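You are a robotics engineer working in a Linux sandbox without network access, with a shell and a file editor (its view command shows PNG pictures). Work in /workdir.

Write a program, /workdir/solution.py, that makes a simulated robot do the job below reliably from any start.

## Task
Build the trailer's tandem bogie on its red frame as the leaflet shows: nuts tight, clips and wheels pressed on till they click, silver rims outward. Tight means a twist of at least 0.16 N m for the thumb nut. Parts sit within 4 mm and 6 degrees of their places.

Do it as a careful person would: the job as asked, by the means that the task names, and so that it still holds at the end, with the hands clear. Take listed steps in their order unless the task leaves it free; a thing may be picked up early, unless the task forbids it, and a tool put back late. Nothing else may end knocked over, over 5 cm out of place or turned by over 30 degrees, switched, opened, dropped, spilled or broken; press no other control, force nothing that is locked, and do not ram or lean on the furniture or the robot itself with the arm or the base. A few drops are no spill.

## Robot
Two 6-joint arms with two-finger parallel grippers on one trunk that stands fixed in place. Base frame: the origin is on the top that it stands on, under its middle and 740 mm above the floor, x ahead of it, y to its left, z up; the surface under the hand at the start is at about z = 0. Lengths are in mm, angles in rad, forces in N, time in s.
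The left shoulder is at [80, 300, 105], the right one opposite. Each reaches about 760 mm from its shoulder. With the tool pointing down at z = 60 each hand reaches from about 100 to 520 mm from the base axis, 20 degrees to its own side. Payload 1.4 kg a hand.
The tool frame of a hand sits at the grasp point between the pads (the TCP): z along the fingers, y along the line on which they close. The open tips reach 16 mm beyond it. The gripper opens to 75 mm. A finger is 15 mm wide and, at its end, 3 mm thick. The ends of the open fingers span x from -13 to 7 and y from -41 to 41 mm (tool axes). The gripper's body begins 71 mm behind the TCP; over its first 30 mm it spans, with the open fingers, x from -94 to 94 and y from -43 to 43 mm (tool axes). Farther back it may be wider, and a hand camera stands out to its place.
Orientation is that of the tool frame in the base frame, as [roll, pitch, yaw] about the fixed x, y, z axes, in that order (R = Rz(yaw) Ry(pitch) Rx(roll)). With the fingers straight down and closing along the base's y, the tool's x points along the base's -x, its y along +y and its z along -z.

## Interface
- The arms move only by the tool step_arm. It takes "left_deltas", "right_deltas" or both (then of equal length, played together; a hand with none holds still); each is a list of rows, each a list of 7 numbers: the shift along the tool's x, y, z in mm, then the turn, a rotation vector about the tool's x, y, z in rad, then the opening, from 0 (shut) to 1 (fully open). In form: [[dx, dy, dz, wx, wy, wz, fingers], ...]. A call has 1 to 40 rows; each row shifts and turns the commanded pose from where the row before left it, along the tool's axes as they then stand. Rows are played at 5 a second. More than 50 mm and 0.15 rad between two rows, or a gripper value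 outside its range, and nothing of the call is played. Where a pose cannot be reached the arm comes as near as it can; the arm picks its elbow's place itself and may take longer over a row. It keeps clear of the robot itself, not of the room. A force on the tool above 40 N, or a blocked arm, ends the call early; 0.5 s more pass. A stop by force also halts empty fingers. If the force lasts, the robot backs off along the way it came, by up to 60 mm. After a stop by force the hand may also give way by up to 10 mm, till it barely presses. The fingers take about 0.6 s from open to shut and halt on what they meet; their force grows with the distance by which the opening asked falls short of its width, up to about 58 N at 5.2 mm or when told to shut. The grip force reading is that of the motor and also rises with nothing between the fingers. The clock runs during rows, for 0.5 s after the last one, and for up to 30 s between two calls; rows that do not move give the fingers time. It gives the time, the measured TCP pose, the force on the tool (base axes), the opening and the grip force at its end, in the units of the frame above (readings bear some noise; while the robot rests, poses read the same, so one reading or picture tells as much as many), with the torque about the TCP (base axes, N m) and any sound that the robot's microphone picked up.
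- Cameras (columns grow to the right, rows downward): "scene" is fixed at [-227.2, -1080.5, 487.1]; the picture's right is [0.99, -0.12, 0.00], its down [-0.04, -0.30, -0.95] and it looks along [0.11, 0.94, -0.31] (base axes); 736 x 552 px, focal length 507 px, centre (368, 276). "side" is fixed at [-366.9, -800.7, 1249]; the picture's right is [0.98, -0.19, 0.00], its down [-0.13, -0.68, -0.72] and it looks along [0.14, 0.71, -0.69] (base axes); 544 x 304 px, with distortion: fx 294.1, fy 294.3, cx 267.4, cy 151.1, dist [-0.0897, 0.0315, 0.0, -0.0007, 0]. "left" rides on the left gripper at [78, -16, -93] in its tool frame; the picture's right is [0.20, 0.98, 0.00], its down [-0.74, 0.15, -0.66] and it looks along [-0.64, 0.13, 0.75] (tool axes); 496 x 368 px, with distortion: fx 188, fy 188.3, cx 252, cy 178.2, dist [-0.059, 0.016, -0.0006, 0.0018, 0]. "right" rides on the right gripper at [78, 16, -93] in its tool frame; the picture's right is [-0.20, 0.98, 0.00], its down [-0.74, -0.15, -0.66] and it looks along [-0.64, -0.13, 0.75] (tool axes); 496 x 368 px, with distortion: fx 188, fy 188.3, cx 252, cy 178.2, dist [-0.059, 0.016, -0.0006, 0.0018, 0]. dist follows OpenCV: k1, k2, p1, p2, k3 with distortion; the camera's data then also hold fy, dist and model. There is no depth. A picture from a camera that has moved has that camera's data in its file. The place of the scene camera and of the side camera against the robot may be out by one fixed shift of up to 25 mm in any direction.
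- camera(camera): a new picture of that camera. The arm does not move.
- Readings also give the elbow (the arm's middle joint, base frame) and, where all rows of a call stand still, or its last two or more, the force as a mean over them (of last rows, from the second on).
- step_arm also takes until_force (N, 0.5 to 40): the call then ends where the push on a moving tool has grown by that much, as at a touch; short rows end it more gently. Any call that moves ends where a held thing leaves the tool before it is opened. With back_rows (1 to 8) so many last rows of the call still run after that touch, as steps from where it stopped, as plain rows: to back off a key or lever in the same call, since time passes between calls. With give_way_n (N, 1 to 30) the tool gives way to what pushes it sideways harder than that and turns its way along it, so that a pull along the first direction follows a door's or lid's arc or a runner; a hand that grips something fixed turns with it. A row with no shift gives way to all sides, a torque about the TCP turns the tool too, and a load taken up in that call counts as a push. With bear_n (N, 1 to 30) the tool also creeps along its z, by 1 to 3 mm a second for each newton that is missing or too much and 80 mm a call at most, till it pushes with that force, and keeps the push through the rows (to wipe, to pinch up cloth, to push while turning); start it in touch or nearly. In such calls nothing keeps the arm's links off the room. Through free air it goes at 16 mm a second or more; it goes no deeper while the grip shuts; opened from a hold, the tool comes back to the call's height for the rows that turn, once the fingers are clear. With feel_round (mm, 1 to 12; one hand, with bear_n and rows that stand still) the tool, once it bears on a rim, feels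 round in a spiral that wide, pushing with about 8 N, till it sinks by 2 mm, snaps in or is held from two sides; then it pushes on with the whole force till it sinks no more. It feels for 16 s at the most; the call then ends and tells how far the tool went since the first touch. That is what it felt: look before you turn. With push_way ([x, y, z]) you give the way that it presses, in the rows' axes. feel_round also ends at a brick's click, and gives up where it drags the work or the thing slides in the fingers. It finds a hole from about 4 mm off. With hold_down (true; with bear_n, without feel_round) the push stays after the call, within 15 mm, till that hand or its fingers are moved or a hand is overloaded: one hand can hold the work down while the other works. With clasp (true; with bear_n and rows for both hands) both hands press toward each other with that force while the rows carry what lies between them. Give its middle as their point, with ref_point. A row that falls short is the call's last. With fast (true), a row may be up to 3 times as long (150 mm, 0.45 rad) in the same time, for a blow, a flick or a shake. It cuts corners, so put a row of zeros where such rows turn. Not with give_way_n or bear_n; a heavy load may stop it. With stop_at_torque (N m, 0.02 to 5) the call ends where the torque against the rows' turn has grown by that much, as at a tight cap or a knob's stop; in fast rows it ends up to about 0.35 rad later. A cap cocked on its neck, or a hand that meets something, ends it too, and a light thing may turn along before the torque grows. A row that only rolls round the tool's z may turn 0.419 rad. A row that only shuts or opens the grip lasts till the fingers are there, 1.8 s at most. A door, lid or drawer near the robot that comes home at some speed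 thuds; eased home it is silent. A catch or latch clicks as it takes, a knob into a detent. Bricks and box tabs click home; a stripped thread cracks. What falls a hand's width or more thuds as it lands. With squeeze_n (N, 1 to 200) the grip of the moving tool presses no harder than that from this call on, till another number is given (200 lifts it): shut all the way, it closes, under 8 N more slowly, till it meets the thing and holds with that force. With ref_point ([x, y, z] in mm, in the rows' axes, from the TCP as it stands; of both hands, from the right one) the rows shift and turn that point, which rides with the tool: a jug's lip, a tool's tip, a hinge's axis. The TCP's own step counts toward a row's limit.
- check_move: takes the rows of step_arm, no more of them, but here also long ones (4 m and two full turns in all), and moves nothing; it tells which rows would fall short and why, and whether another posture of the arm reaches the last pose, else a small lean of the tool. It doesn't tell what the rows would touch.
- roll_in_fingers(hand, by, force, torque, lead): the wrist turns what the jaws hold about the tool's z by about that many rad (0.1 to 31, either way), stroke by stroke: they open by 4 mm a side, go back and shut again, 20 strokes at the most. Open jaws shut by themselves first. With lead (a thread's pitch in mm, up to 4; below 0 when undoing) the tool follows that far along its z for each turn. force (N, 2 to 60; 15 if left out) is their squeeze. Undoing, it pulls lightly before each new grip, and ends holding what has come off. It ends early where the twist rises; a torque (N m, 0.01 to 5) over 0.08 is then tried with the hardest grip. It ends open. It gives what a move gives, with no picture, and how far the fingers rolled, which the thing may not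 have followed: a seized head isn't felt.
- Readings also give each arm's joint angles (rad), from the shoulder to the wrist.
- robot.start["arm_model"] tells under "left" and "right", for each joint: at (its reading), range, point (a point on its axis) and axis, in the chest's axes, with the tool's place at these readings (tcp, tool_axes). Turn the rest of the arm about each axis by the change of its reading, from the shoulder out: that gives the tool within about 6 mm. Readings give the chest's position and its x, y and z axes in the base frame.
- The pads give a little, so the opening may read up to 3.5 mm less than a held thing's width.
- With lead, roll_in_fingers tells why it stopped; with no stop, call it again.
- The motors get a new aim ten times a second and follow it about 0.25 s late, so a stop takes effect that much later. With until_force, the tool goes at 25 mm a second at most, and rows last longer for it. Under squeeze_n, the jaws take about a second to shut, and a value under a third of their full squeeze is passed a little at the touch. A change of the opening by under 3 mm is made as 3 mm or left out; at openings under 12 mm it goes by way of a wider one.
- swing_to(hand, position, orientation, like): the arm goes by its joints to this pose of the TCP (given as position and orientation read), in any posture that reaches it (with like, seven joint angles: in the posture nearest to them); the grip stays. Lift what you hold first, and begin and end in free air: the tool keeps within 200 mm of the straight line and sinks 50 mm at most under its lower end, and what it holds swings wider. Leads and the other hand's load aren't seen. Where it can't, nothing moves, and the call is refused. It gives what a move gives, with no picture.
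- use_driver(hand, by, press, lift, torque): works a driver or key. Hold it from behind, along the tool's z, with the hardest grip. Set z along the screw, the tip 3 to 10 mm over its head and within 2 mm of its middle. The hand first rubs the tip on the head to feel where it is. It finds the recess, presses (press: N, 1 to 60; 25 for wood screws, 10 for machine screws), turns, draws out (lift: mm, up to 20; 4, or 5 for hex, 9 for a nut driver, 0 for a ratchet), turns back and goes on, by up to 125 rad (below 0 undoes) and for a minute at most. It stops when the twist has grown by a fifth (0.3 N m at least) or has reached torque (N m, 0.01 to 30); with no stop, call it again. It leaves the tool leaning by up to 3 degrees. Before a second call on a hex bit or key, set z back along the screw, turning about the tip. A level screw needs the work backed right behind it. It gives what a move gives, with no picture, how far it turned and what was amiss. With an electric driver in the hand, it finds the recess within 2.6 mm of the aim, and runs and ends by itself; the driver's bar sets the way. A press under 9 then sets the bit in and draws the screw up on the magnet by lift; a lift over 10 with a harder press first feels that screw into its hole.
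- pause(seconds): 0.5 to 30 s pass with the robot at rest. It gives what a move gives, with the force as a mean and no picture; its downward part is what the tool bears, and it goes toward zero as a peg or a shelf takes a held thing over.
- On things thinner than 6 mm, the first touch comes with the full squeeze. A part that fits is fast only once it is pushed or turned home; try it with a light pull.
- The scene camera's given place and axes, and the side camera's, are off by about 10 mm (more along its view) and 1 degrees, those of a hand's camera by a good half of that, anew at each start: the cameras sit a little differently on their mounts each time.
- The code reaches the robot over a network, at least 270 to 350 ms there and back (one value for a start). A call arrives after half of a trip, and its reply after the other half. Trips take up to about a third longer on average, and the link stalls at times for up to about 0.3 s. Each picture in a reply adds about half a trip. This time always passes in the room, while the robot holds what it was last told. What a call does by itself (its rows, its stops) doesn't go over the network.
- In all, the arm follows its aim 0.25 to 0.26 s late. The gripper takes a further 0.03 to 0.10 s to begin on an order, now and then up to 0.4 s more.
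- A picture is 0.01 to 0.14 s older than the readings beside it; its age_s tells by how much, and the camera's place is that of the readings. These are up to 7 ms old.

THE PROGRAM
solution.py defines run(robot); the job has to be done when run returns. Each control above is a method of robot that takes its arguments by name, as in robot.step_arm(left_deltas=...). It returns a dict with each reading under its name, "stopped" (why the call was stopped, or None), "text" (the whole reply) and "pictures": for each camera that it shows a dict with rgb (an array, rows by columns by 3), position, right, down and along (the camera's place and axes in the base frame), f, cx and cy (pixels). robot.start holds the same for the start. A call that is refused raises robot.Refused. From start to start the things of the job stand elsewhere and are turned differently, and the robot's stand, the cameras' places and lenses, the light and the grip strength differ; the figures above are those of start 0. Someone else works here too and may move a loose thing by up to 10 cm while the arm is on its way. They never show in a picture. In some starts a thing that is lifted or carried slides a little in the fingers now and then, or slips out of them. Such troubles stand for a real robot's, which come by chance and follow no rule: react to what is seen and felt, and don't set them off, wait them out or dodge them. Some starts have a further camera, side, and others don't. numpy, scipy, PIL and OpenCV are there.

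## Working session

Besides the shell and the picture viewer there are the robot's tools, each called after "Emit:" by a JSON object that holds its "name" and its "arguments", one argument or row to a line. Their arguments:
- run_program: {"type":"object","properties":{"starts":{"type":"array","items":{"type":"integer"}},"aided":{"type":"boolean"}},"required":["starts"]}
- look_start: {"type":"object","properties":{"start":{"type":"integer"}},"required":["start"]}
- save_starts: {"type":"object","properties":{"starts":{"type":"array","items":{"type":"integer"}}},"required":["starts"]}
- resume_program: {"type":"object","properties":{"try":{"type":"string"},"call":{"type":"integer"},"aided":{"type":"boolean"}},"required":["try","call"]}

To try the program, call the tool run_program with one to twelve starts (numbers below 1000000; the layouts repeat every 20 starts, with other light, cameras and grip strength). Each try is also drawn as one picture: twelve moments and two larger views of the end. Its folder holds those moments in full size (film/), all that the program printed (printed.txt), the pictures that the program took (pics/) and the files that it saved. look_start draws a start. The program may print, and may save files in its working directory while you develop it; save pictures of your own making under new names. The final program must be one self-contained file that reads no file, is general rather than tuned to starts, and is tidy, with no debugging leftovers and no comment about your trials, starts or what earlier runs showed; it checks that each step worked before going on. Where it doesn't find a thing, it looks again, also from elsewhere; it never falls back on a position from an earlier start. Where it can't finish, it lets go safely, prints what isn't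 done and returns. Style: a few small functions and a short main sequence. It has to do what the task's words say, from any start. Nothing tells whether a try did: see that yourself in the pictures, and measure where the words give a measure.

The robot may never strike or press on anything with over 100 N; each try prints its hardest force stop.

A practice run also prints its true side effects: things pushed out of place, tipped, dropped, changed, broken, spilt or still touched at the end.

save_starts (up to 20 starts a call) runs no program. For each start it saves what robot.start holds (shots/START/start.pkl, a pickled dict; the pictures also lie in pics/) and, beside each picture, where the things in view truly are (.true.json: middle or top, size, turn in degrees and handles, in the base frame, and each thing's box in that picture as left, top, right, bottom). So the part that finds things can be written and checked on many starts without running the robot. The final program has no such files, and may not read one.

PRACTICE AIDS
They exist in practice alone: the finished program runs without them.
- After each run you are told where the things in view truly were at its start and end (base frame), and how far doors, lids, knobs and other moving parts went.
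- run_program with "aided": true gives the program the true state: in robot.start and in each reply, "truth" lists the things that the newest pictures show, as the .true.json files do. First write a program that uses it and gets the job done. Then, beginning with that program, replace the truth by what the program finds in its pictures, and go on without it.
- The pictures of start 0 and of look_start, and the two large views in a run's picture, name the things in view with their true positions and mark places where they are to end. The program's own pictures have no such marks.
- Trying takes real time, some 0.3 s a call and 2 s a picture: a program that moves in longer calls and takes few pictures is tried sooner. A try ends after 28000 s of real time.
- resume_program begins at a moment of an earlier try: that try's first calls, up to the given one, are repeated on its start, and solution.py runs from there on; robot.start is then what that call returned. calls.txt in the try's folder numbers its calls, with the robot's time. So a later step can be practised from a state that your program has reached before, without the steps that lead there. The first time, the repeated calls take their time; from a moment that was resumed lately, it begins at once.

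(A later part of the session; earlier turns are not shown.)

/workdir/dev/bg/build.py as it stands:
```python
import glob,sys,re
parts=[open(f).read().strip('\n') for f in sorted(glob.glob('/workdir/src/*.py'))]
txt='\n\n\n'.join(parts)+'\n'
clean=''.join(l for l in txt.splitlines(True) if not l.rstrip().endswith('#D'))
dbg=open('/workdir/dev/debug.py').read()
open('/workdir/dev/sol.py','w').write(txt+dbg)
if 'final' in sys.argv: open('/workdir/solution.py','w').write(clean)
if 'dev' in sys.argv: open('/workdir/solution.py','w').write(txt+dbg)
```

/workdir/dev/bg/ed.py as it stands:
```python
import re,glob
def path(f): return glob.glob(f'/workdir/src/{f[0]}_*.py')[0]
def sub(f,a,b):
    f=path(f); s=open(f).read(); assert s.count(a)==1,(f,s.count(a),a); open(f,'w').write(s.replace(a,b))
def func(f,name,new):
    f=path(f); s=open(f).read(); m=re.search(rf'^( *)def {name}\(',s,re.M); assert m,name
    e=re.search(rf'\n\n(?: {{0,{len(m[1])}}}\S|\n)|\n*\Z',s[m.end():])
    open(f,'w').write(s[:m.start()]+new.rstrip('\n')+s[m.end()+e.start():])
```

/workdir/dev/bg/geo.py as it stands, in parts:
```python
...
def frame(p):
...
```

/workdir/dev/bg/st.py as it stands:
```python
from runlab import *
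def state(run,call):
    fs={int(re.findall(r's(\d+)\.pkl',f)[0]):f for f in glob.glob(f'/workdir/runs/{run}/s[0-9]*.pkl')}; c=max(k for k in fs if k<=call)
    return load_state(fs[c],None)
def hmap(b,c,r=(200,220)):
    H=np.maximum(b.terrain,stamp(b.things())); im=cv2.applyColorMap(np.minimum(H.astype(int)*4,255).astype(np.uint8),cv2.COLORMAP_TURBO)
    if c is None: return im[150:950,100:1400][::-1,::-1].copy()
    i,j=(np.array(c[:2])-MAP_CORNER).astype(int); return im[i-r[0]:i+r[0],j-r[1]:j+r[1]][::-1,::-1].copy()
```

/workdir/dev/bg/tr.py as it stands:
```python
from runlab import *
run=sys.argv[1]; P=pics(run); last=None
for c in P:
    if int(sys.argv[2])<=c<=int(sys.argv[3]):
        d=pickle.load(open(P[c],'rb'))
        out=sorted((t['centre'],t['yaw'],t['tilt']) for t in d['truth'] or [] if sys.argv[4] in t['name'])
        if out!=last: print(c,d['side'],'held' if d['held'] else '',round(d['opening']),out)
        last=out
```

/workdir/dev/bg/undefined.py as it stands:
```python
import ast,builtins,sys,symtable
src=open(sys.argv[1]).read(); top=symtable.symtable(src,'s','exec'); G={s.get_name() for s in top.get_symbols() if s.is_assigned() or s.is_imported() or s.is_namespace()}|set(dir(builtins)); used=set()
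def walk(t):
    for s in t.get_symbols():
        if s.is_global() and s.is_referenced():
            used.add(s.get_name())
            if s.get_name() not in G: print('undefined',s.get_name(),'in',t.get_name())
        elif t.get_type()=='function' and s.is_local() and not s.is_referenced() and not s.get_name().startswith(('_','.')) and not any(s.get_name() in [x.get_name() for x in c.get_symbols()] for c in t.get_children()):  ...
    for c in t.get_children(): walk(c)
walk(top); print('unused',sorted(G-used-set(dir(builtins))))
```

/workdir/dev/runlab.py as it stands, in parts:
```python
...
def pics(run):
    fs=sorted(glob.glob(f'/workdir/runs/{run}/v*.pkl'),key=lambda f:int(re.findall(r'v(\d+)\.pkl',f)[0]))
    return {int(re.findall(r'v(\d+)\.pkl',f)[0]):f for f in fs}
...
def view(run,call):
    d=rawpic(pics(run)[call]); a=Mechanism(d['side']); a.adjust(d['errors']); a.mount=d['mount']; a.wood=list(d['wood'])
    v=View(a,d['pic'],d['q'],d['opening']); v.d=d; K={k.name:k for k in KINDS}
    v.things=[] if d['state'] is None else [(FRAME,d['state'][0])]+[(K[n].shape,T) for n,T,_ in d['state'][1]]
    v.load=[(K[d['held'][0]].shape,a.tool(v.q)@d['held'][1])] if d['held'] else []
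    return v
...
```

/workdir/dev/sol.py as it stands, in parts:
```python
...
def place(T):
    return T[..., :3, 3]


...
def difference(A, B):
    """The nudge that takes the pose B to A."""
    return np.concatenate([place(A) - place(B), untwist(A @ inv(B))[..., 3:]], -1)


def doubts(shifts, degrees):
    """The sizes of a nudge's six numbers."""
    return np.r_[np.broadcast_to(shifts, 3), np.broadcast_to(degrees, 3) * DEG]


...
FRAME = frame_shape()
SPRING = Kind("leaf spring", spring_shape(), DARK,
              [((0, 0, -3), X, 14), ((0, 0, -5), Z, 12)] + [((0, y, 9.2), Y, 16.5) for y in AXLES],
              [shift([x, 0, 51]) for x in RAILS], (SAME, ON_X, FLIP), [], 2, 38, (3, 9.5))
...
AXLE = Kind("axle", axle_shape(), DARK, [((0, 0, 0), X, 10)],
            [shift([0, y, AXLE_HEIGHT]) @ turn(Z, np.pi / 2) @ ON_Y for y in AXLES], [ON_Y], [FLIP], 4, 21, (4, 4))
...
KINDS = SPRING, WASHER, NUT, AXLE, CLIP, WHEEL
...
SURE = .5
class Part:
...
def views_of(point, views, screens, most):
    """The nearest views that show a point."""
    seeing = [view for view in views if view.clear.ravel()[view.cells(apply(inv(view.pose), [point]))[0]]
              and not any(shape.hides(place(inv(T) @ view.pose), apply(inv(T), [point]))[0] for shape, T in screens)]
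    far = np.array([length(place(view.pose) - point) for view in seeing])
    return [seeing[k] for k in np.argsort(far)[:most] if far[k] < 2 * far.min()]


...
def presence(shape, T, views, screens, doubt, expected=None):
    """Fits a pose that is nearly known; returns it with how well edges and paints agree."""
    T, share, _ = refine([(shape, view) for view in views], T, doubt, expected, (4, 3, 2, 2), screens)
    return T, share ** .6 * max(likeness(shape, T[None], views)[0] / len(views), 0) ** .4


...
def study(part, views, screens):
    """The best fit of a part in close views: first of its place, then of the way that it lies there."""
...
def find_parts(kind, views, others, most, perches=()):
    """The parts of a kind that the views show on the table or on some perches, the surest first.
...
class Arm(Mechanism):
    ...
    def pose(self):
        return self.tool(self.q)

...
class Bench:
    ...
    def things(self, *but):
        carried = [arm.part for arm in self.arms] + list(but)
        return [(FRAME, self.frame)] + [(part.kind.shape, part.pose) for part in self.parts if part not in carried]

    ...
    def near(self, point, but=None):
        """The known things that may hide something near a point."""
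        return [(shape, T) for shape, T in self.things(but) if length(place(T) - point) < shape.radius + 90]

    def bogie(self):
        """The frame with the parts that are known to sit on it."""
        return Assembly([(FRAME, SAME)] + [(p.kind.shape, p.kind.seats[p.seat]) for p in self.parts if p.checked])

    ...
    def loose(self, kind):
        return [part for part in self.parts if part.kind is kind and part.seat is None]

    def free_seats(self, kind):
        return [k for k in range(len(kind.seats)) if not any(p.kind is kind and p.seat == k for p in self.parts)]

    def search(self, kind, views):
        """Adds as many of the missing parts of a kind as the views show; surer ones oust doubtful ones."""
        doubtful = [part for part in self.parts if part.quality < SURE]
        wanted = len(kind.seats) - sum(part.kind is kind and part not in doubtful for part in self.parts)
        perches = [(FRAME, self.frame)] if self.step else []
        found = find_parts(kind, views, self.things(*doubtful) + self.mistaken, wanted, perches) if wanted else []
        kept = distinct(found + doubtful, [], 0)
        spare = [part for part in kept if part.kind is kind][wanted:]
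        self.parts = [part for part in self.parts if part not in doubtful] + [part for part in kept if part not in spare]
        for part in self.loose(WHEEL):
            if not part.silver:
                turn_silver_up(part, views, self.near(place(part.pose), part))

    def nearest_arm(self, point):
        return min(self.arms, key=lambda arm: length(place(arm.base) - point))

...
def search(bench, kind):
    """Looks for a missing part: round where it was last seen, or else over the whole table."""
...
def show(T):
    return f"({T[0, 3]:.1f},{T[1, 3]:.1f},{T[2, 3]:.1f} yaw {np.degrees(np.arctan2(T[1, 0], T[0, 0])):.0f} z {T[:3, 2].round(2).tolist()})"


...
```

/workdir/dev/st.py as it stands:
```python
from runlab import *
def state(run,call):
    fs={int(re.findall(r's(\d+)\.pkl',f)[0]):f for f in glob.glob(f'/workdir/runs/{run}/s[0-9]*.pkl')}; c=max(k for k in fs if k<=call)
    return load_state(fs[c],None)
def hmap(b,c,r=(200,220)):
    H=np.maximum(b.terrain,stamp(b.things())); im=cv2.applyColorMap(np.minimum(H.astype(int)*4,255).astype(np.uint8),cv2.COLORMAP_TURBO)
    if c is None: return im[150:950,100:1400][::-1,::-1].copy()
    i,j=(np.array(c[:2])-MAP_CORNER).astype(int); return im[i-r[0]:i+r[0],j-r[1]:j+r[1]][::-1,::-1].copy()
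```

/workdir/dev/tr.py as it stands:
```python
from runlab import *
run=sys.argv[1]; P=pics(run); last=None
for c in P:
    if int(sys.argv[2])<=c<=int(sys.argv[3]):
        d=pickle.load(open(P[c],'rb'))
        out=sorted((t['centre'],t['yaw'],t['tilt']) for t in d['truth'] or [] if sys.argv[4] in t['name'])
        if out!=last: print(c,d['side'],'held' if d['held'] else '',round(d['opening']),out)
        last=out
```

```bash
cd /workdir; cat src/i_planning.py src/f_heights.py
```

```text
# ---------------------------------------------------------------- choosing grips

DOWN = turn(Y, np.pi)
RELAY, HOPELESS = 12, 60
Grip = namedtuple("Grip", "width mounts slant")
STROKE_STEP = 7.5 * DEG
WEDGE = shift([21, 0, -9]) @ DOWN @ shift(-TIP)
TOPPLES = {-2: 3, -1: .7, 0: 0, 1: .7, 2: 3}


def hand_costs(bench, arm, room, tools, widths, play):
    """What it costs to grip or let go at a row of tool poses, and the poses, raised where the fingers need it."""
    cost, tools = arm.strain(tools), tools.copy()
    for other, T in bench.shunned:
        alike = (length(place(tools) - place(T)) < 25) & ((tools[:, :3, :3] * T[:3, :3]).sum((1, 2)) > 2.93)
        cost += 8 * (alike & (other is arm))
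    k = np.isfinite(cost)
    lift, crowding = room.crowding(tools[k], np.broadcast_to(widths, cost.shape)[k])
    cost[k] += np.where(lift <= play, crowding + lift / 3, np.inf)
    tools[k, 2, 3] += lift
    return cost, tools


def grip_costs(bench, arm, room, kind, poses, grips, widths, usable, play):
    """For each pose of a part and each grip: the cost and the tool pose of the best way that its symmetry allows."""
    sunk = shift(np.outer(bottom(kind.shape, poses).clip(None, 0), Z))[:, None, None]
    tools = (inv(sunk) @ poses[:, None, None])[:, None] @ kind.symmetries[:, None, None] @ grips
    cost = np.full(tools.shape[:-2], np.inf)
    k = usable & (tools[..., 2, 2] < -.35) & (abs(tools[..., 2, 1]) < .72)
    cost[k], tools[k] = hand_costs(bench, arm, room, tools[k], np.broadcast_to(widths[:, None], k.shape)[k], play)
    cost += 25 * tools[..., 2, 1] ** 2
    best = cost.argmin(1)[:, None]
    return np.take_along_axis(cost, best, 1)[:, 0], sunk @ np.take_along_axis(tools, best[..., None, None], 1)[:, 0]


def seat_costs(bench, arm, room, kind, seats, grips, widths, usable):
    """The same for mounting a part, which has to come to its seat from the right side."""
    poses = bench.frame @ kind.seats[seats]
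    cost, tools = grip_costs(bench, arm, room, kind, poses, grips, widths, usable, kind.play[1] - 2)
    for k, pose in enumerate(poses):
        away = shift(entry(kind, pose))
        cost[k] += arm.strain(away @ tools[k], 10) * (1 if kind is CLIP else .5)
        cost[k] += (2 - above(room.near, apply(away @ pose, kind.shape.skin(400)[0])).min()).clip(0) * 2
    return cost, tools


def entry(kind, seat):
    """From a seat to where a part begins its way onto it."""
    return kind.entry * (seat[:3, 2] if kind is WHEEL else Z)


def free_spots(taken, radius):
    """Bare places on the table, well apart, the roomiest and most central first."""
    gaps = cv2.distanceTransform((taken == 0).astype(np.uint8), cv2.DIST_L2, 5)
    points = box(np.arange(170, 480, 10), np.arange(-360, 361, 10), [0])
    gap = gaps[tuple((points[:, :2] - MAP_CORNER).astype(int).T)]
    order = np.argsort(length(points - 270 * X) / 2 - gap.clip(0, radius + 30) * 3)
    spots = []
    for point in points[order][gap[order] > 25]:
        if len(spots) < 10 and all(length(point - other) > 65 for other in spots):
            spots.append(point)
    return spots


class Plan:
    """What each grip on a part of some kind still costs on its way to each free seat, if need be by way of the table."""

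    def __init__(self, bench, kind):
        self.bench, self.kind, self.seats = bench, kind, bench.free_seats(kind)
        self.stops = np.zeros((0, 4, 4))
        self.onward = self.mount_costs(self.seats, [])
        if bench.margin and (self.onward.min((1, 2, 3)) > HOPELESS - RELAY - 5).any():
            raise NoRoom(f"no room to put the {kind.name} on")

    def mount_costs(self, seats, taken):
        """The costs by seat, arm, grip and approach, with some further seats taken."""
        bench, kind = self.bench, self.kind
        things = bench.things(*bench.loose(kind)) + [(kind.shape, bench.frame @ kind.seats[k]) for k in taken]
        room, mounting = Room(bench.terrain, things), kind.usable & (np.arange(len(kind.grips)) < 2)[:, None]
        return np.stack([seat_costs(bench, arm, room, kind, seats, kind.grips, kind.widths, mounting)[0]
                         for arm in bench.arms], 1)

    def urgency(self):
        """How much dearer each seat gets if it is left till last."""
        last = [self.mount_costs([k], set(self.seats) - {k}).min() for k in self.seats]
        return (np.minimum(last, HOPELESS) - self.onward.min((1, 2, 3))).clip(0, 30)

    def pick_costs(self, arm, room, poses):
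        kind = self.kind
        return grip_costs(self.bench, arm, room, kind, poses, kind.grips, kind.widths, kind.usable, kind.play[0])

    def add_stops(self):
        """Allows for setting the part down, and gripping it anew."""
        kind, room, stops, risks = self.kind, self.bench.room(), [], []
        seats = self.bench.frame @ kind.seats[self.seats]
        taken = np.maximum(room.wide, widened(stamp([(kind.shape, shift(entry(kind, T)) @ T) for T in seats]), 25))
        for spot, (k, rest) in itertools.product(free_spots(taken, kind.shape.radius), enumerate(kind.rests)):
            flat = kind.round and abs(rest[2, 2]) > .9
            poses = lying(*spot[:2], np.arange(0, 360, 360 if flat else 20) * DEG) @ levelled(kind, rest)
            poses = poses[(above(taken, apply(poses, kind.shape.skin(400)[0]) * [1, 1, 0]) == 0).all(1)]
            stops.append(poses)
            risks += [RELAY + (0 if k == 0 else 20 if kind.round else 4)] * len(poses)
        if risks:
            picks = np.stack([np.concatenate([self.pick_costs(arm, room, poses)[0] for poses in stops if len(poses)])
                              for arm in self.bench.arms], 1)
            drops = np.min([np.roll(picks, k, -1) + cost for k, cost in self.topples().items()], 0)
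            for _ in range(3):
                self.values = (picks + self.onward[:, None]).min((2, 3, 4)) + risks
                self.onward = np.minimum(self.onward, (drops + self.values[..., None, None, None]).min(1))
            self.stops = np.concatenate(stops)

    def topples(self):
        """By how many steps of approach a part may be let go aslant, and at what cost."""
        return {0: 0} if self.kind in (WHEEL, AXLE) else TOPPLES


def choose_pick(bench, kind):
    """The part, arm, tool pose and grip of the best next pick; the last two are None where there is no grip."""
    plan, parts = Plan(bench, kind), bench.loose(kind)
    picks = [[plan.pick_costs(arm, bench.room(part), part.pose[None]) for arm in bench.arms] for part in parts]
    costs = np.array([[cost[0] + (arm is not bench.busy) * .3 for (cost, _), arm in zip(row, bench.arms)] for row in picks])
    entries = np.array([place(T) + entry(kind, T) for T in bench.frame @ kind.seats[plan.seats]])
    near = np.array([length(entries - place(part.pose)) < 2.6 * kind.shape.radius for part in parts])
    delay = 6 * (near.sum(0) - near) - plan.urgency()
    for widen in (plan.add_stops, None):
        totals = (costs[:, None] + plan.onward).clip(0, HOPELESS)
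        best = totals.min((2, 3, 4))
        p, s = min(zip(*linear_sum_assignment(best)), key=lambda pair: best[pair] + delay[pair])
        if best[p, s] < RELAY + 5 or not widen:
            break
        widen()
    log("choose", kind.name, best.round(1).tolist(), "stops", len(plan.stops), delay[p].round(), p, plan.seats[s])  #D
    parts[p].bound = plan.seats[s]
    if best[p, s] == HOPELESS:
        return parts[p], *choose_awkward_pick(bench, parts[p])
    a, g, k = np.unravel_index(totals[p, s].argmin(), totals.shape[2:])
    return parts[p], bench.arms[a], picks[p][a][1][0, g, k], Grip(kind.widths[g], g < 2, 0)


def choose_awkward_pick(bench, part):
    """For a part that offers no proper grip, one off centre, or one aslant that will do to lay it down elsewhere."""
    kind, room, options = part.kind, bench.room(part), []
    twists = [(0, -4), (0, 4), *((slant * DEG, 0) for slant in (-45, -30, -15, 15, 30, 45))]
    for arm, (slant, aside) in itertools.product(bench.arms, twists):
        grips, widths = kind.grips @ shift(PAD) @ turn(X, slant) @ shift(aside * X - PAD), kind.widths + 5 * bool(slant)
        cost, tools = grip_costs(bench, arm, room, kind, part.pose[None], grips, widths, kind.usable, 5 if slant else 3)
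        _, g, k = np.unravel_index(cost.argmin(), cost.shape)
        grasp = Grip(widths[g], g < 2 and not slant, slant)
        options.append((cost[0, g, k] + 5 * abs(slant) + g // 2 * 2, arm, tools[0, g, k], grasp))
    cost, *best = min(options, key=lambda option: option[0])
    log("awkward", round(cost, 1), best[2])  #D
    return best if cost < HOPELESS else (bench.nearest_arm(place(part.pose)), None, None)


def choose_drop(bench, arm):
    """Where the held part goes: its seat and the tool pose there, or None and a tool pose over the table."""
    part, grip, width = arm.part, inv(arm.held), np.array([arm.grasp.width])
    kind, room = part.kind, bench.room()
    direct, tool = seat_costs(bench, arm, room, kind, [part.bound], grip[None, None], width, arm.grasp.mounts)
    if direct.item() < RELAY + 5:
        return part.bound, tool[0, 0, 0]
    plan = Plan(bench, kind)
    plan.add_stops()
    if len(plan.stops):
        steps, extra = np.array(list(plan.topples().items())).T
        grips = grip @ shift(PAD) @ turn(Y, steps * 2 * np.pi / APPROACHES) @ shift(-PAD)
        cost, tools = grip_costs(bench, arm, room, kind, plan.stops, grips[None], width, True, 8)
        cost = cost[:, 0] + extra + plan.values[plan.seats.index(part.bound), :, None].clip(0, HOPELESS)
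        n, k = np.unravel_index(cost.argmin(), cost.shape)
        log("drop", round(direct.item(), 1), round(cost[n, k], 1), show(plan.stops[n]), steps[k])  #D
        if cost[n, k] < direct.item():
            return None, tools[n, 0, k]
    if np.isinf(direct.item()):
        raise NoRoom(f"no place for the {kind.name}")
    return part.bound, tool[0, 0, 0]


def choose_tipping(bench, wheel):
    """An arm, its tool pose beside a flat wheel, and the tool poses that tip the wheel upright over a free spot."""
    plan, room, options = Plan(bench, WHEEL), bench.room(wheel), []
    plan.add_stops()
    around, angles = turn(Z, np.arange(0, 360, 10) * DEG), np.linspace(0, 84, 13) * DEG
    heights = 43 * np.sin(angles) + 13 * np.cos(angles) + 6 + 16 * ramp(angles, 60 * DEG, 84 * DEG)
    spots = shift(place(plan.stops[plan.stops[:, 2, 2] > .9]) * [1, 1, 0])
    paths = (spots[:, None] @ around).reshape(-1, 1, 4, 4) @ shift(np.outer(heights, Z)) @ turn(Y, -angles) @ WEDGE
    tight = (7 - above(room.wide, apply(paths, BODY_POINTS)).min((1, 2))).clip(0)
    tools = wheel.pose @ (SAME if wheel.pose[2, 2] > 0 else FLIP) @ around @ shift(9 * X) @ WEDGE
    for arm in bench.arms if len(paths) else ():
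        first = hand_costs(bench, arm, room, tools, WIDEST - 9, 0)[0]
        first += hand_costs(bench, arm, room, tools @ shift(13 * X), WIDEST - 9, 0)[0]
        then = arm.strain(paths).max(1) + 2 * tight
        options.append((first.min() + then.min(), arm, tools[first.argmin()], paths[then.argmin()]))
    cost, *best = min(options, key=lambda option: option[0], default=[np.inf])
    log("tipping", round(cost, 1), len(spots), *([show(best[1]), show(best[2][-1])] if best else []))  #D
    if cost > HOPELESS:
        raise NoRoom("no room to stand the wheel up")
    return best


def viewpoint(bench, arm, point, radius, wanted, earlier):
    """A tool pose from which the camera sees a point well: from about a wanted side, and not as before."""
    room = bench.room()
    yaw, tilt, gap = box(np.arange(0, 360, 15) * DEG, np.arange(-45, 46, 15) * DEG, (0, 25, 60, 110)).T
    tools = shift(point) @ turn(Z, yaw) @ DOWN @ turn(Y, tilt) @ shift(-np.outer(gap + 45 + .6 * radius, Z) - 10 * X)
    cost, tools = hand_costs(bench, arm, room, shift(-12 * Z) @ tools, WIDEST - CLEARANCE, 0)
    tools = shift(12 * Z) @ tools
    sights = unit(place(tools @ arm.mount) - point)
    rays = point + sights[:, None] * np.arange(radius + 10, 150, 5)[:, None]
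    cost = cost + gap / 25 - 8 * sights @ wanted + 5 * (above(room.known, rays) < 0).any(1)
    cost += 15 * ramp(above(room.berth, apply(tools, BODY_POINTS)).min(1), 15, -10)
    for view in earlier:
        cost += 8 * ramp(sights @ unit(place(view.pose) - point), .7, 1)
    if np.isinf(cost.min()):
        raise NoRoom("no view of it")
    return tools[cost.argmin()]


def choose_stroke(bench, nut):
    """The arm and the tool poses for the longest easy clockwise stroke on a nut."""
    room, options = bench.room(nut), []
    for arm, tilt in itertools.product(bench.arms, np.arange(-40, 41, 10) * DEG):
        tools = shift(place(nut.pose)) @ turn(Z, -np.arange(96) * STROKE_STEP) @ DOWN @ turn(Y, tilt) @ shift(-PAD)
        cost, _ = hand_costs(bench, arm, room, tools, NUT.widths[0], 0)
        good = (cost[1:] < 6.5) & (cost[:-1] < 6.5) & (abs(np.diff(arm.joints(tools), axis=0)).max(1) < .5)
        for first in range(48):
            steps = min(np.argmin(np.r_[good[first:], False]), 28)
            merit = np.log(steps + 1e-3) * 3 - cost[first:first + steps + 1].mean() - 4 * abs(tilt) - .3 * (arm is not bench.busy)
            options.append((merit, steps, arm, tools[first:first + steps + 1]))
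    _, steps, arm, tools = max(options, key=lambda option: option[0])
    log("stroke", arm.side, steps, round(_, 1), show(tools[0]))  #D
    if steps < 3:
        raise NoRoom("no room to turn the nut")
    return arm, tools


def cheapest(bench, room, tools, width, extra):
    """The best arm and tool pose of several, the pose given from the frame."""
    costs = np.array([hand_costs(bench, arm, room, tools, width, 0)[0] + extra + (arm is not bench.busy) for arm in bench.arms])
    a, k = np.unravel_index(costs.argmin(), costs.shape)
    log("cheapest", bench.arms[a].side, round(costs.min(), 1), show(tools[k]))  #D
    if np.isinf(costs.min()):
        raise NoRoom("no room for the hand")
    return bench.arms[a], inv(bench.frame) @ tools[k]


def choose_press(bench, clip):
    """The arm and tool pose that have the shut fingertips over a clip, and the soft wrist right above them.

    Fingers whose backs face the brake drum keep off it."""
    yaw, tilt = box(np.arange(0, 360, 15) * DEG, np.arange(-29, -4, 4) * DEG).T
    tools, outward = turn(Z, yaw) @ DOWN @ turn(Y, tilt) @ shift(-TIP), bench.frame[:3, 0] * np.sign(CLIP.seats[clip.seat, 0, 3])
    facing = ramp(-tools[:, :3, 0] @ outward, -.2, .6)
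    tools = shift(place(clip.pose) + 12 * Z - 3 * np.outer(facing, outward)) @ tools
    return cheapest(bench, bench.room(clip), tools, 0, 25 * abs(tilt + (13 + 6 * facing) * DEG) + 15 * facing)


def choose_pinch(bench, wheel):
    """The arm and tool pose that have one finger outside a wheel and the other behind the spring, beside the axle."""
    flip, tilt, aside = box((0, np.pi), np.arange(-50, 51, 5) * DEG, (13.2, 15, 17)).T
    middle = wheel.pose @ shift(-15.5 * Z) @ turn(X, np.pi / 2) @ turn(Z, flip)
    tools = middle @ turn(Y, tilt) @ shift(-np.outer(aside, X) - 9 * Z)
    return cheapest(bench, bench.room(), tools, WIDEST - CLEARANCE, aside / 2 + 3 * abs(tilt))


def choose_site(bench):
    """A pose of the frame near its own that leaves the wheels a free way on to the axles; None if its own does."""
    moves = box(np.arange(-44, 45, 4), np.arange(-44, 45, 4), np.arange(-10, 11, 5) * DEG)
    moves = moves[(abs(length(moves[:, :2]) - 29) < 14) | ~moves.any(1)]
    sites = nudge(bench.frame, moves @ np.eye(6)[[0, 1, 5]]).astype(np.float32)
    ways = [shift(k * entry(WHEEL, T)) @ T for T in WHEEL.seats for k in (0, .5, 1)]
    wheels = apply(sites, np.concatenate([apply(T, WHEEL.shape.skin(400)[0]) for T in ways]))
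    plate = apply(sites, box(np.linspace(-55, 55, 23), np.linspace(-125, 125, 51), [0]))
    others = np.maximum(bench.terrain, stamp(bench.things()[1:]))
    cost = length(moves[:, :2]) / 50 + 4 * abs(moves[:, 2]) + 3.2 * moves.any(1)
    cost += 14 * ramp(apply(sites, place(np.array(ways)))[..., 0].max(1), 505, 605)
    for margin, toll in (0, 4), (4, 2), (9, 1):
        cost += toll * ramp(-above(widened(bench.terrain, margin), wheels).min(1), -2, 4)
        cost += toll * ramp((above(widened(others, margin), plate) < 0).sum(1), 0, 4)
    log("site", round(cost[~moves.any(1)][0], 1), round(cost.min(), 1), moves[cost.argmin()] / [1, 1, DEG])  #D
    return sites[cost.argmin()].astype(float) if moves[cost.argmin()].any() else None


def choose_hold(bench, site):
    """The arm and tool pose that grip the frame's middle cross member, and can take it to a site."""
    flip, tilt, aside = box((0, np.pi), np.arange(-45, 21, 5) * DEG, np.arange(-12, 13, 4)).T
    grips = turn(Z, flip) @ DOWN @ shift(np.outer(aside, X) - 18 * Z) @ turn(Y, tilt) @ shift(-PAD)
    extra = np.min([arm.strain(site @ grips) for arm in bench.arms], 0) + abs(aside) / 8
    return cheapest(bench, bench.room(), bench.frame @ grips, 14, extra)
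# ---------------------------------------------------------------- what stands in the way

MAP_CORNER, MAP_SIZE = np.array([-200, -720]), (1000, 1440)
LEVELS = np.array([0, 6, 12, 20, 28, 40, 55, 75, 100, 130, 170, 255], np.uint8)
BOARD = 10
CLEARANCE = 14


def carve(views):
    """A map of heights by the millimetre: the lowest level through which the views see wood, or a board's."""
    ground = np.dstack([np.moveaxis(np.mgrid[2:MAP_SIZE[0]:4, 2:MAP_SIZE[1]:4], 0, -1) + MAP_CORNER,
                        np.zeros(np.array(MAP_SIZE) // 4)]).astype(np.float32)
    votes, voters = np.zeros((2,) + LEVELS.shape + ground.shape[:2])
    votes[-1], tan = 2, 0
    for view in views:
        wood = cv2.erode(view.tan, np.ones((3, 3))).ravel()
        for k in np.flatnonzero(LEVELS < place(view.pose)[2] - 40):
            seen = apply((inv(view.pose) @ shift(LEVELS[k] * Z)).astype(np.float32), ground)
            cells = view.cells(seen)
            near = view.clear.ravel()[cells] & (seen[..., 2] > 20) & ((seen ** 2).sum(-1) < 520 ** 2)
            voters[k] += near
            votes[k] += near & (wood[cells] > 0)
            tan = tan + wood[cells] * near * float(k == 1)
    tan = (tan / votes[1].clip(1)).astype(np.uint8)
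    boards = (cv2.medianBlur(tan, 3) > cv2.medianBlur(np.maximum(tan, 85), 51) + 18.) * np.uint8(BOARD)
    boards = cv2.morphologyEx(boards, cv2.MORPH_OPEN, np.ones((7, 7)))
    heights = np.maximum(LEVELS[(votes >= np.maximum(2, .4 * voters)).argmax(0)], boards)
    return cv2.resize(cv2.medianBlur(heights, 3), MAP_SIZE[::-1], interpolation=cv2.INTER_NEAREST)


def open_up(heights):
    """What shows no wood is the robot's foot in front, the floor at the left, and the leaning leaflet at the back."""
    front = heights[:110 - MAP_CORNER[0]]
    front[front > 40] = 40
    bare = (heights[100 - MAP_CORNER[0]:600 - MAP_CORNER[0]] == 0).mean(0) > .5
    heights[:, np.flatnonzero(bare).max(initial=1100) - 12:] = 0
    back = heights[470 - MAP_CORNER[0]:, -340 - MAP_CORNER[1]:340 - MAP_CORNER[1]]
    tall = cv2.morphologyEx((back > 90).astype(np.uint8), cv2.MORPH_CLOSE, np.ones((5, 61)))
    depth = np.maximum.accumulate(cv2.morphologyEx(tall, cv2.MORPH_OPEN, np.ones((5, 61)))).cumsum(0)
    back[depth > 0] = (8 + 2.1 * depth[depth > 0]).clip(0, 255)


def stamp(things):
    """The map of the heights of (shape, pose) pairs."""
    heights = np.zeros(MAP_SIZE, np.uint8)
    solids = [apply(T, hull.points) for shape, T in things for hull in shape.hulls]
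    for corners in sorted(solids, key=lambda corners: corners[:, 2].max()):
        rim = cv2.convexHull(((corners[:, :2] - MAP_CORNER)[:, ::-1] * 16).astype(np.int32))
        cv2.fillConvexPoly(heights, rim, round(np.clip(corners[:, 2].max(), 1, 255)), shift=4)
    return heights


def widened(heights, by):
    return cv2.dilate(heights, np.ones((2 * by + 1,) * 2))


def above(heights, points):
    """How far each point lies above a map."""
    i, j = np.moveaxis((points[..., :2] + (.5 - MAP_CORNER).astype(points.dtype)).astype(np.int32), -1, 0)
    return points[..., 2] - heights[i.clip(0, MAP_SIZE[0] - 1), j.clip(0, MAP_SIZE[1] - 1)]


class Room:
    """The heights of the known things, bare and with a wide berth, and of everything with a small and a wide margin."""

    def __init__(self, terrain, things):
        self.known = stamp(things)
        self.near = widened(np.maximum(terrain, self.known), 2)
        self.wide = widened(self.near, 10)
        self.berth = np.maximum(self.wide, widened(self.known, 32))

    def crowding(self, tools, opening):
        """By how much the fingers must stay above these tool poses, and what the closeness of things costs."""
        tools = tools.astype(np.float32)
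        fingers = apply(tools, np.concatenate([finger_points(opening), finger_points(opening + CLEARANCE)], -2))
        lift = (1 - above(self.known, fingers)).max(-1).clip(0)
        close = (-above(self.near, fingers).min(-1) - lift).clip(0)
        body = apply(tools, BODY_POINTS)
        known, near, wide = (above(heights, body).min(-1) + lift for heights in (self.known, self.near, self.wide))
        cost = close / 2.5 + (12 - wide).clip(0, 36) / 4 - near.clip(None, 0) / 1.5
        return lift, np.where((known > 3) & (near > -25), cost, np.inf)
```

```bash
cd /workdir/dev; cat > /tmp/t.py <<'E'
from st import *
K={k.name:k for k in KINDS}
def t(run,a,b_,kind):
    P=pics(run); V=[view(run,c) for c in P if a<=c<=b_]; b=state(run,a); kind=K[kind]
    out=[]
    for k in b.free_seats(kind):
        T=b.frame@kind.seats[k]; screens=b.near(place(T)); seeing=views_of(place(T),V,[s for s in screens if s[0].radius>40 and s[0] is not FRAME and s[0] is not SPRING.shape and s[0] is not AXLE.shape],6)
        if not seeing: out.append((k,None)); continue
        p=study(Part(kind,T),seeing,screens)
        T2,q=presence(kind.shape,T,seeing,screens,doubts(3,3))
        out.append((k,len(seeing),round(q,2),difference(T2,T)[:3].round().tolist(),round(p.quality,2),difference(p.pose,T)[:3].round().tolist()))
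    print(run,a,len(V),out)
t('045_start47',1689,1697,'clip'); t('045_start47',1698,1746,'clip'); t('045_start51',1328,1336,'clip'); t('045_start47',591,599,'axle');t('045_start52',168,177,'leaf spring')
E
OMP_NUM_THREADS=1 PYTHONPATH=.:$PYTHONPATH python /tmp/t.py
```

```text
045_start47 1689 4 [(3, 4, np.float64(0.45), [0.0, 0.0, -0.0], np.float64(0.78), [1.0, 5.0, -0.0])]
045_start47 1698 22 [(3, 6, np.float64(0.48), [-1.0, 1.0, -2.0], np.float64(0.73), [-2.0, 4.0, -2.0])]
045_start51 1328 4 [(3, 1, np.float64(0.0), [1.0, -0.0, 1.0], np.float64(0.38), [-5.0, 6.0, 5.0])]
045_start47 591 4 [(0, 1, np.float64(0.0), [-1.0, -0.0, -0.0], np.float64(0.37), [22.0, 10.0, -41.0])]
045_start52 168 4 [(0, 4, np.float64(0.1), [0.0, -0.0, -0.0], np.float64(0.28), [-11.0, -10.0, 1.0])]
```

```bash
cd /workdir/dev; cat > /tmp/e.py <<'E'
from ed import *
sub('h','''        found = find_parts(kind, views, self.things(*doubtful) + self.mistaken, wanted, perches) if wanted else []
''','''        found = find_parts(kind, views, self.things(*doubtful) + self.mistaken, wanted, perches) if wanted else []
        found += self.on_free_seats(kind, views) if self.step and not self.loose(kind) else []
''')
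sub('h','''    def nearest_arm(self, point):''','''    def on_free_seats(self, kind, views):
        """The parts that lie where one of their kind is still missing from the bogie."""
        found = []
        for T in self.frame @ kind.seats[self.free_seats(kind)]:
            seeing = views_of(place(T), views, [], 6)
            found += [study(Part(kind, T), seeing, self.near(place(T)))] if len(seeing) > 1 else []
            found = [part for part in found if part.quality > SURE and part.pose[2, 3] > T[2, 3] - 8]
        return found

    def nearest_arm(self, point):''')
E
PYTHONPATH=.:$PYTHONPATH python /tmp/e.py; python build.py dev; python undefined.py sol.py | grep -v "unused local"; cat > /tmp/t.py <<'E'
from st import *
K={k.name:k for k in KINDS}
def t(run,a,b_,kind,keep=False):
    P=pics(run); V=[view(run,c) for c in P if a<=c<=b_]; b=state(run,a); 
    if not keep: b.mistaken=[]
    n=len(b.parts); t0=time.time(); b.search(K[kind],V)
    print(run,a,len(V),[(show(p.pose),round(p.quality,2)) for p in b.loose(K[kind])],round(time.time()-t0))
t('045_start47',1689,1697,'clip'); t('045_start47',1698,1746,'clip');t('045_start51',1328,1336,'clip')
E
OMP_NUM_THREADS=1 PYTHONPATH=.:$PYTHONPATH python /tmp/t.py; cp -r ../src ../src_046
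```

```text
unused ['AXLE_HEIGHT', 'PICS', 'os']
045_start47 1689 4 [('(221.4,30.3,59.5 yaw 89 z [0.0, -0.0, 1.0])', np.float64(0.78))] 7
045_start47 1698 22 [('(219.2,28.2,57.7 yaw 89 z [-0.0, 0.0, 1.0])', np.float64(0.73))] 8
045_start51 1328 4 [('(650.7,338.5,7.6 yaw 131 z [-0.0, 0.0, 1.0])', np.float64(0.41))] 1
```

Emit:
{"name": "run_program", "arguments": {
  "starts": [53,56],
  "aided": true
}}

```text
start 53: the program ran to its end; ended at 3544 s after 1796 calls; force stops 1, the hardest at 40 N; side effects: none; picture: runs/046_start53/film.png
truly, at the start (base frame, mm): bogie frame middle [304.0, -75.0, 35.0], turned 94.0 degrees; leaf spring middle [435.0, 446.0, 11.0], turned 23.0 degrees; leaf spring middle [354.0, 76.0, 11.0], turned -71.0 degrees; axle middle [405.0, -271.0, 23.0], turned -56.0 degrees; axle middle [445.0, -245.0, 23.0], turned -56.0 degrees; thumb nut middle [507.0, 343.0, 6.0], turned -50.0 degrees; thumb nut middle [461.0, 66.0, 6.0], turned -42.0 degrees; trailer wheel middle [276.0, 271.0, 50.0], turned -86.0 degrees; trailer wheel middle [262.0, -275.0, 50.0], turned -73.0 degrees; trailer wheel middle [280.0, 213.0, 50.0], turned -86.0 degrees; trailer wheel middle [279.0, -330.0, 50.0], turned -73.0 degrees; axle clip middle [356.0, 284.0, 7.0], turned -9.0 degrees; axle clip middle [457.0, 338.0, 7.0], turned -159.0 degrees; axle rest middle [425.0, -258.0, 13.0], turned -56.0 degrees; peg board middle [430.0, 195.0, 8.0], turned -90.0 degrees; wheel cradle middle [278.0, 242.0, 11.0], turned -86.0 degrees
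truly, at the end (base frame, mm): bogie frame middle [304.0, -75.0, 35.0], turned 94.0 degrees; leaf spring middle [302.0, -41.0, 51.0], turned 95.0 degrees; leaf spring middle [307.0, -109.0, 51.0], turned -86.0 degrees; axle middle [356.0, -73.0, 57.0], turned 94.0 degrees; axle middle [252.0, -79.0, 57.0], turned 94.0 degrees; thumb nut middle [302.0, -41.0, 66.0], turned -49.0 degrees; thumb nut middle [306.0, -109.0, 65.0], turned 36.0 degrees; trailer wheel middle [248.0, -7.0, 57.0], turned -176.0 degrees; trailer wheel middle [361.0, -144.0, 57.0], turned 5.0 degrees; trailer wheel middle [351.0, -1.0, 57.0], turned -176.0 degrees; trailer wheel middle [257.0, -151.0, 57.0], turned 6.0 degrees; axle clip middle [354.0, -37.0, 60.0], turned -86.0 degrees; axle clip middle [359.0, -106.0, 62.0], turned 93.0 degrees; model fire extinguisher middle [240.0, -435.0, 22.0], turned -90.0 degrees; model toolbox middle [235.0, -488.0, 16.0], turned -90.0 degrees; tail lamp middle [242.0, -550.0, 20.0], turned -90.0 degrees
Not done: thumb nuts, clips
cpu 229 calls 1796 troubles 10

start 56: the program ran to its end; ended at 2482 s after 1336 calls; force stops 0; side effects: none; picture: runs/046_start56/film.png
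truly, at the start (base frame, mm): bogie frame middle [370.0, -20.0, 35.0], turned -90.0 degrees; leaf spring middle [556.0, 319.0, 11.0], turned 92.0 degrees; leaf spring middle [453.0, 467.0, 11.0], turned -56.0 degrees; clamp washer middle [342.0, 85.0, 4.0], turned -118.0 degrees; axle middle [305.0, -319.0, 16.0], turned -171.0 degrees; axle middle [396.0, -131.0, 16.0], turned 21.0 degrees; thumb nut middle [169.0, 219.0, 6.0], turned -25.0 degrees; thumb nut middle [505.0, 72.0, 6.0], turned -121.0 degrees; trailer wheel middle [370.0, 254.0, 50.0], turned -84.0 degrees; trailer wheel middle [271.0, -176.0, 50.0], turned -96.0 degrees; trailer wheel middle [375.0, 196.0, 50.0], turned -84.0 degrees; trailer wheel middle [265.0, -234.0, 50.0], turned -96.0 degrees; axle clip middle [260.0, 217.0, 7.0], turned -41.0 degrees; axle clip middle [427.0, 84.0, 7.0], turned -89.0 degrees; axle clip middle [663.0, 338.0, 7.0], turned 14.0 degrees; axle clip middle [341.0, 320.0, 7.0], turned -178.0 degrees
truly, at the end (base frame, mm): bogie frame middle [370.0, -20.0, 35.0], turned -90.0 degrees; leaf spring middle [371.0, -54.0, 51.0], turned 89.0 degrees; clamp washer middle [370.0, 14.0, 56.0], turned 31.0 degrees; leaf spring middle [370.0, 14.0, 51.0], turned -90.0 degrees; clamp washer middle [370.0, -54.0, 56.0], turned -159.0 degrees; axle middle [422.0, -22.0, 57.0], turned -90.0 degrees; axle middle [318.0, -22.0, 57.0], turned 90.0 degrees; thumb nut middle [370.0, 14.0, 65.0], turned 41.0 degrees; thumb nut middle [370.0, -54.0, 65.0], turned -146.0 degrees; trailer wheel middle [318.0, 50.0, 57.0], turned 0.0 degrees; trailer wheel middle [422.0, -94.0, 57.0], turned 0.0 degrees; trailer wheel middle [422.0, 50.0, 57.0], turned 2.0 degrees; trailer wheel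 middle [318.0, -94.0, 57.0], turned 180.0 degrees; axle clip middle [422.0, 14.0, 60.0], turned -87.0 degrees; axle clip middle [318.0, 14.0, 60.0], turned 90.0 degrees; axle clip middle [422.0, -55.0, 60.0], turned -93.0 degrees
Not done: clips
cpu 228 calls 1336 troubles 8
```

```bash
cd /workdir/dev; for s in 53 56; do echo == $s; grep "TROUBLE\|CRASH" ../runs/046_start$s/log.txt|cut -c1-100; grep arrived ../runs/046_start$s/log.txt | awk '{print $NF}' | sort -n | uniq -c | tr '\n' ';' | tr -s ' '; done; cat lg.sh
```

```text
== 53
[220] TROUBLE stopped in row 22 (left hand): the held thing left the tool; the commanded pose is now
[593] TROUBLE the thumb nut isn't fast
[757] TROUBLE the thumb nut isn't fast
[922] TROUBLE the thumb nut isn't fast
[1285] TROUBLE the clip isn't fast
[1306] TROUBLE the clip isn't fast
[1488] TROUBLE the clip isn't fast
[1508] TROUBLE the clip isn't fast
[1630] TROUBLE the fingers met something
[1774] TROUBLE the frame may have moved
 1 0; 10 1; 30 2; 10 3; 11 4; 9 5; 12 6; 11 7; 12 8; 9 9; 1 10; 1 11; 1 12; 1 14;== 56
[76] TROUBLE the frame may have moved
[113] TROUBLE the hand is held up
[884] TROUBLE the clip isn't fast
[912] TROUBLE the clip isn't fast
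[1044] TROUBLE the hand is held up
[1052] TROUBLE the hand is held up
[1071] TROUBLE the clip isn't fast
[1091] TROUBLE the clip isn't fast
 1 0; 13 1; 27 2; 24 3; 17 4; 14 5; 6 6; 8 7; 5 8; 1 9; 1 15;#!/bin/sh
# lg.sh run start from to [level2]
awk -v a=$3 -v b=$4 -v l=${5:-1} '{n=$1; gsub(/[^0-9]/,"",n); d=gsub(/\./,".",$1); if (n+0>=a && n+0<=b && d<l) print}' /workdir/runs/$1_start$2/log.txt | grep -v " frame 0\.[5678]\|checkpoint\|TEXT head pan, tilt: [^|]*$\|TEXT stops so far[^|]*$\|TEXT head pan, tilt: [^|]*| stops so far[^|]*$" | sed 's/  */ /g; s/\[ /[/g; s/; the commanded pose is now the measured one//' | cut -c1-${W:-190}
```

```bash
cd /workdir/dev; W=170 ./lg.sh 046 53 380 620 | grep -v " route\|choose\|cheapest" | cut -c1-170 | head -90
```

```text
[381] stroke False False 150 24.0 24.0 [0.02, -0.11, 0.05] [1.9, 1.0, 1.3] [-0.5 -1.4 -0.3]
[389] TEXT stopped in row 13 (right hand): the torque grew by the amount asked
[390] resync [-0.2 -0.2 -0.1] 23.2
[390] stroke False True 79 24.0 22.5 [0.04, -0.08, -0.03] [-0.5, -1.1, -0.4] [0.3 1.2 0.5]
[396] TEXT stopped in row 4 (right hand): the torque grew by the amount asked
[397] resync [-0. -0. 0.] 25.85
[397] stroke True True 7 23.1 23.1 [0.12, -0.13, 0.08] [0.5, -0.2, -0.3] [0.2 -0.5 0.2]
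[401] SEATED thumb nut 0 (0.78, [-0.0, -0.0, 0.0]) (0.44, [-1.0, 0.0, 6.0])
[408] inspect thumb nut left (369.7,38.3,11.5 yaw -64 z [-0.9, -0.43, -0.0]) 0.74 [0. 1. -0.5]
[410] hover thumb nut 0.76 [-0.2 -0.4 -0.1] [0.1 -0.1 0.3] (374.8,43.5,21.3 yaw -163 z [-0.35, -0.42, -0.84])
[417] gripped 3.5 23.7 [-2. 0. 2.9]
[421] load 0.86 [1.7 0. 0.1] [-0. 1.8 0.1] 23.4
[433] led in thumb nut 1 0 10.0 [-1.2 -1. 10. ] [0.4, 1.8, 4.5] (305.1,-41.6,73.7 yaw 61 z [-0.44, -0.77, -0.46])
[444] led in thumb nut 1 2.2 0.4 [-1.1 0.4 0.4] [1.0, 0.1, 1.1] (305.1,-41.6,73.7 yaw 61 z [-0.44, -0.77, -0.46])
[446] stroke right 28 9.6 (297.4,-53.8,77.5 yaw -30 z [-0.0, 0.0, -1.0])
[458] stroke False False 150 24.0 24.0 [0.01, -0.08, 0.08] [1.1, 0.9, 1.9] [-2.7 -0.8 0.6]
[464] stroke False False 150 23.7 23.7 [-0.03, 0.03, 0.05] [3.6, 2.8, 1.3] [-2. -0.4 -0.4]
[472] stroke False False 151 22.5 22.5 [0.07, -0.02, 0.04] [2.2, 0.3, 0.5] [-0.6 0. 0.6]
[478] stroke False False 150 24.0 24.0 [-0.05, -0.02, 0.03] [0.2, 0.2, 0.6] [-1.2 -0.4 -0. ]
[498] stroke False False 150 24.0 24.0 [0.06, 0.05, -0.01] [2.3, 1.5, -0.9] [-2.4 0.8 0.1]
[503] stroke False False 151 22.8 22.8 [-0.02, -0.06, 0.03] [2.1, 1.6, 1.1] [-2.6 0.8 0.4]
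[508] stroke False False 150 24.0 24.0 [-0.05, -0.02, -0.02] [0.8, 0.6, -0.2] [-2.4 0.5 0.4]
[516] stroke False False 151 24.0 24.0 [0.01, -0.01, 0.04] [0.0, 0.2, -0.5] [-3. 0.9 0.4]
[532] stroke False False 150 22.8 22.8 [-0.05, -0.03, 0.03] [1.2, 0.8, -0.5] [-2.2 -0.7 0.8]
[540] stroke False False 150 23.4 23.4 [0.01, -0.05, 0.02] [-0.5, 0.3, 0.6] [-3.3 0.9 0.1]
[548] stroke False False 151 24.0 24.0 [-0.06, 0.0, 0.04] [4.4, 3.5, 1.2] [-0.6 0.9 0.9]
[556] stroke False False 150 23.4 22.8 [-0.04, 0.01, 0.04] [3.6, 3.2, 0.7] [-4.5 1.8 0.1]
[575] stroke False False 150 23.7 23.7 [-0.05, -0.03, 0.05] [0.7, -0.6, 0.0] [-2.6 0.8 0.9]
[583] stroke False False 150 24.0 24.0 [-0.04, 0.01, 0.07] [3.2, 2.8, 1.6] [0.7 -1.9 0.9]
[590] stroke False False 150 22.8 22.8 [-0.01, -0.07, 0.03] [4.3, 2.5, 0.3] [-1.9 0.2 0.5]
[593] TROUBLE the thumb nut isn't fast
[596] SEATED thumb nut 1 (0.74, [-1.0, -0.0, -1.0]) (0.72, [-1.0, -0.0, 0.0]) (0.43, [-0.0, -0.0, 6.0]) (0.47, [0.0, -1.0, 12.0])
[596] stroke right 28 9.9 (298.1,-52.6,77.5 yaw -30 z [-0.0, 0.0, -1.0])
[611] stroke False False 150 24.0 24.0 [-0.02, 0.04, 0.04] [2.9, 2.3, -0.5] [-1.8 -0.1 1.2]
[617] stroke False False 150 23.7 23.7 [0.03, 0.01, 0.07] [-0.8, -1.4, -0.6] [-1.7 -0.6 0.1]
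```

```bash
cd /workdir/dev; W=170 ./lg.sh 046 53 150 378 | grep -v " route\|choose\|cheapest" | cut -c1-170 | head -70; python tr.py 046_start53 430 930 "thumb nut" | awk 'NR%6==1' | head -40; grep -i "heard\|crack" ../runs/046_start53/log.txt | head
```

```text
[153] led in washer 1 0 0.3 [-0.1 -0.2 0.3] [2.9, -3.7, 2.5] (302.5,-47.6,71.1 yaw -118 z [-0.1, -0.17, -0.98])
[157] SEATED washer 1 (0.68, [0.0, -1.0, 1.0]) (0.48, [0.0, -0.0, 6.0])
[165] inspect washer left (206.3,276.9,3.2 yaw -51 z [-0.0, 0.0, 1.0]) 0.73 [-0. 0.8 0.9]
[168] hover washer 0.88 [-0.9 -1.4 0.1] [0.1 0. 0. ] (208.7,283.3,16.0 yaw -111 z [-0.18, -0.47, -0.87])
[175] gripped 3.4 15.9 [-2.2 0. 2.7]
[179] load 0.92 [-0.5 0.3 -1.4] [0. -2.3 0. ] 15.9
[196] led in washer 0 0 0.7 [-0.2 -0.1 0.7] [3.3, -3.3, 2.3] (303.1,-116.2,72.1 yaw -118 z [-0.26, -0.47, -0.84])
[200] SEATED washer 0 (0.74, [0.0, -0.0, 1.0]) (0.72, [1.0, -1.0, 5.0])
[206] inspect thumb nut left (520.0,324.7,6.1 yaw -105 z [0.0, 0.0, 1.0]) 0.79 [-0.3 2.2 2.4]
[209] hover thumb nut 0.72 [-0. 0.4 -0.3] [0.1 -0. 0. ] (519.2,321.7,17.7 yaw 75 z [0.05, 0.17, -0.98])
[217] gripped 1.8 23.4 [-0.4 0. 1.7]
[219] TEXT heard: thud | stopped in row 22 (left hand): the held thing left the tool
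[220] resync [0.4 0.4 -0. ] 12.39
[220] TROUBLE stopped in row 22 (left hand): the held thing left the tool
[229] searched thumb nut [('(463.5,47.8,4.4 yaw -151 z [0.0, 0.0, 1.0])', np.float64(0.78)), ('(369.7,37.3,12.0 yaw -65 z [-0.9, -0.43, -0.0])', np.float64(0.72))]
[238] inspect thumb nut right (463.2,46.4,6.8 yaw 37 z [-0.0, 0.0, 1.0]) 0.66 [-0.3 -1.4 2.4]
[245] hover thumb nut 0.84 [0.8 1.1 -0.2] [-0. -0. 0.] (460.7,44.5,18.4 yaw -143 z [0.27, 0.2, -0.94])
[255] gripped 1.4 23.4 [0.8 0. 1.1]
[261] load 0.93 [-0.4 0.3 1.4] [-0.1 -0.1 0. ] 23.4
[275] led in thumb nut 0 0 4.2 [-0.3 -0.3 4.2] [-0.8, -0.1, 12.9] (302.5,-122.8,79.3 yaw -58 z [-0.18, 0.3, -0.94])
[277] stroke right 28 10.0 (299.4,-119.8,77.5 yaw -37 z [-0.0, 0.0, -1.0])
[295] stroke False False 150 24.0 24.0 [-0.06, 0.1, 0.09] [3.1, 1.8, 2.2] [-0.5 -2. -1. ]
[302] stroke False False 151 24.0 24.0 [0.08, -0.24, 0.09] [0.4, -0.3, 2.9] [-0.7 -2. -0.5]
[308] stroke False False 151 22.8 22.8 [0.07, -0.17, 0.06] [1.5, 1.7, 2.3] [-0.1 -1.7 -0.4]
[316] stroke False False 150 24.0 24.0 [0.0, -0.06, 0.06] [1.0, 2.3, 3.0] [-0.8 -1.3 -0.7]
[336] stroke False False 151 24.0 23.7 [0.07, -0.15, 0.06] [0.9, 0.8, 3.0] [-2.1 -0. -0.7]
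[342] stroke False False 150 22.8 22.8 [-0.07, 0.02, 0.08] [3.2, 2.5, 2.2] [-1.3 -0.7 -0.6]
[348] stroke False False 150 24.0 23.7 [0.08, -0.23, 0.07] [-1.0, -0.6, -0.2] [-1.9 -0.5 -1.5]
[354] stroke False False 150 24.0 23.7 [-0.04, -0.06, -0.01] [0.7, 0.6, 2.0] [-0.7 -1.5 -1. ]
[375] stroke False False 150 22.8 22.8 [-0.12, 0.1, 0.07] [3.8, 3.7, 3.3] [-0.7 -1.7 -0.3]
450 right  39 [([302.0, -42.0, 66.0], 9.0, 180), ([306.0, -109.0, 65.0], 35.0, 0)]
680 right  39 [([301.0, -41.0, 66.0], -137.0, 180), ([306.0, -109.0, 65.0], 35.0, 0)]
926 right  39 [([301.0, -41.0, 66.0], -57.0, 180), ([306.0, -109.0, 65.0], 35.0, 0)]
[219] TEXT heard: thud | stopped in row 22 (left hand): the held thing left the tool; the commanded pose is now the measured one
[1208] TEXT heard: snap
[1264] TEXT heard: snap, pop
[1374] TEXT heard: snap
[1469] TEXT heard: pop, snap
[1566] TEXT heard: snap
[1642] TEXT heard: snap
[1707] TEXT heard: snap
[1786] TEXT heard: snap
```

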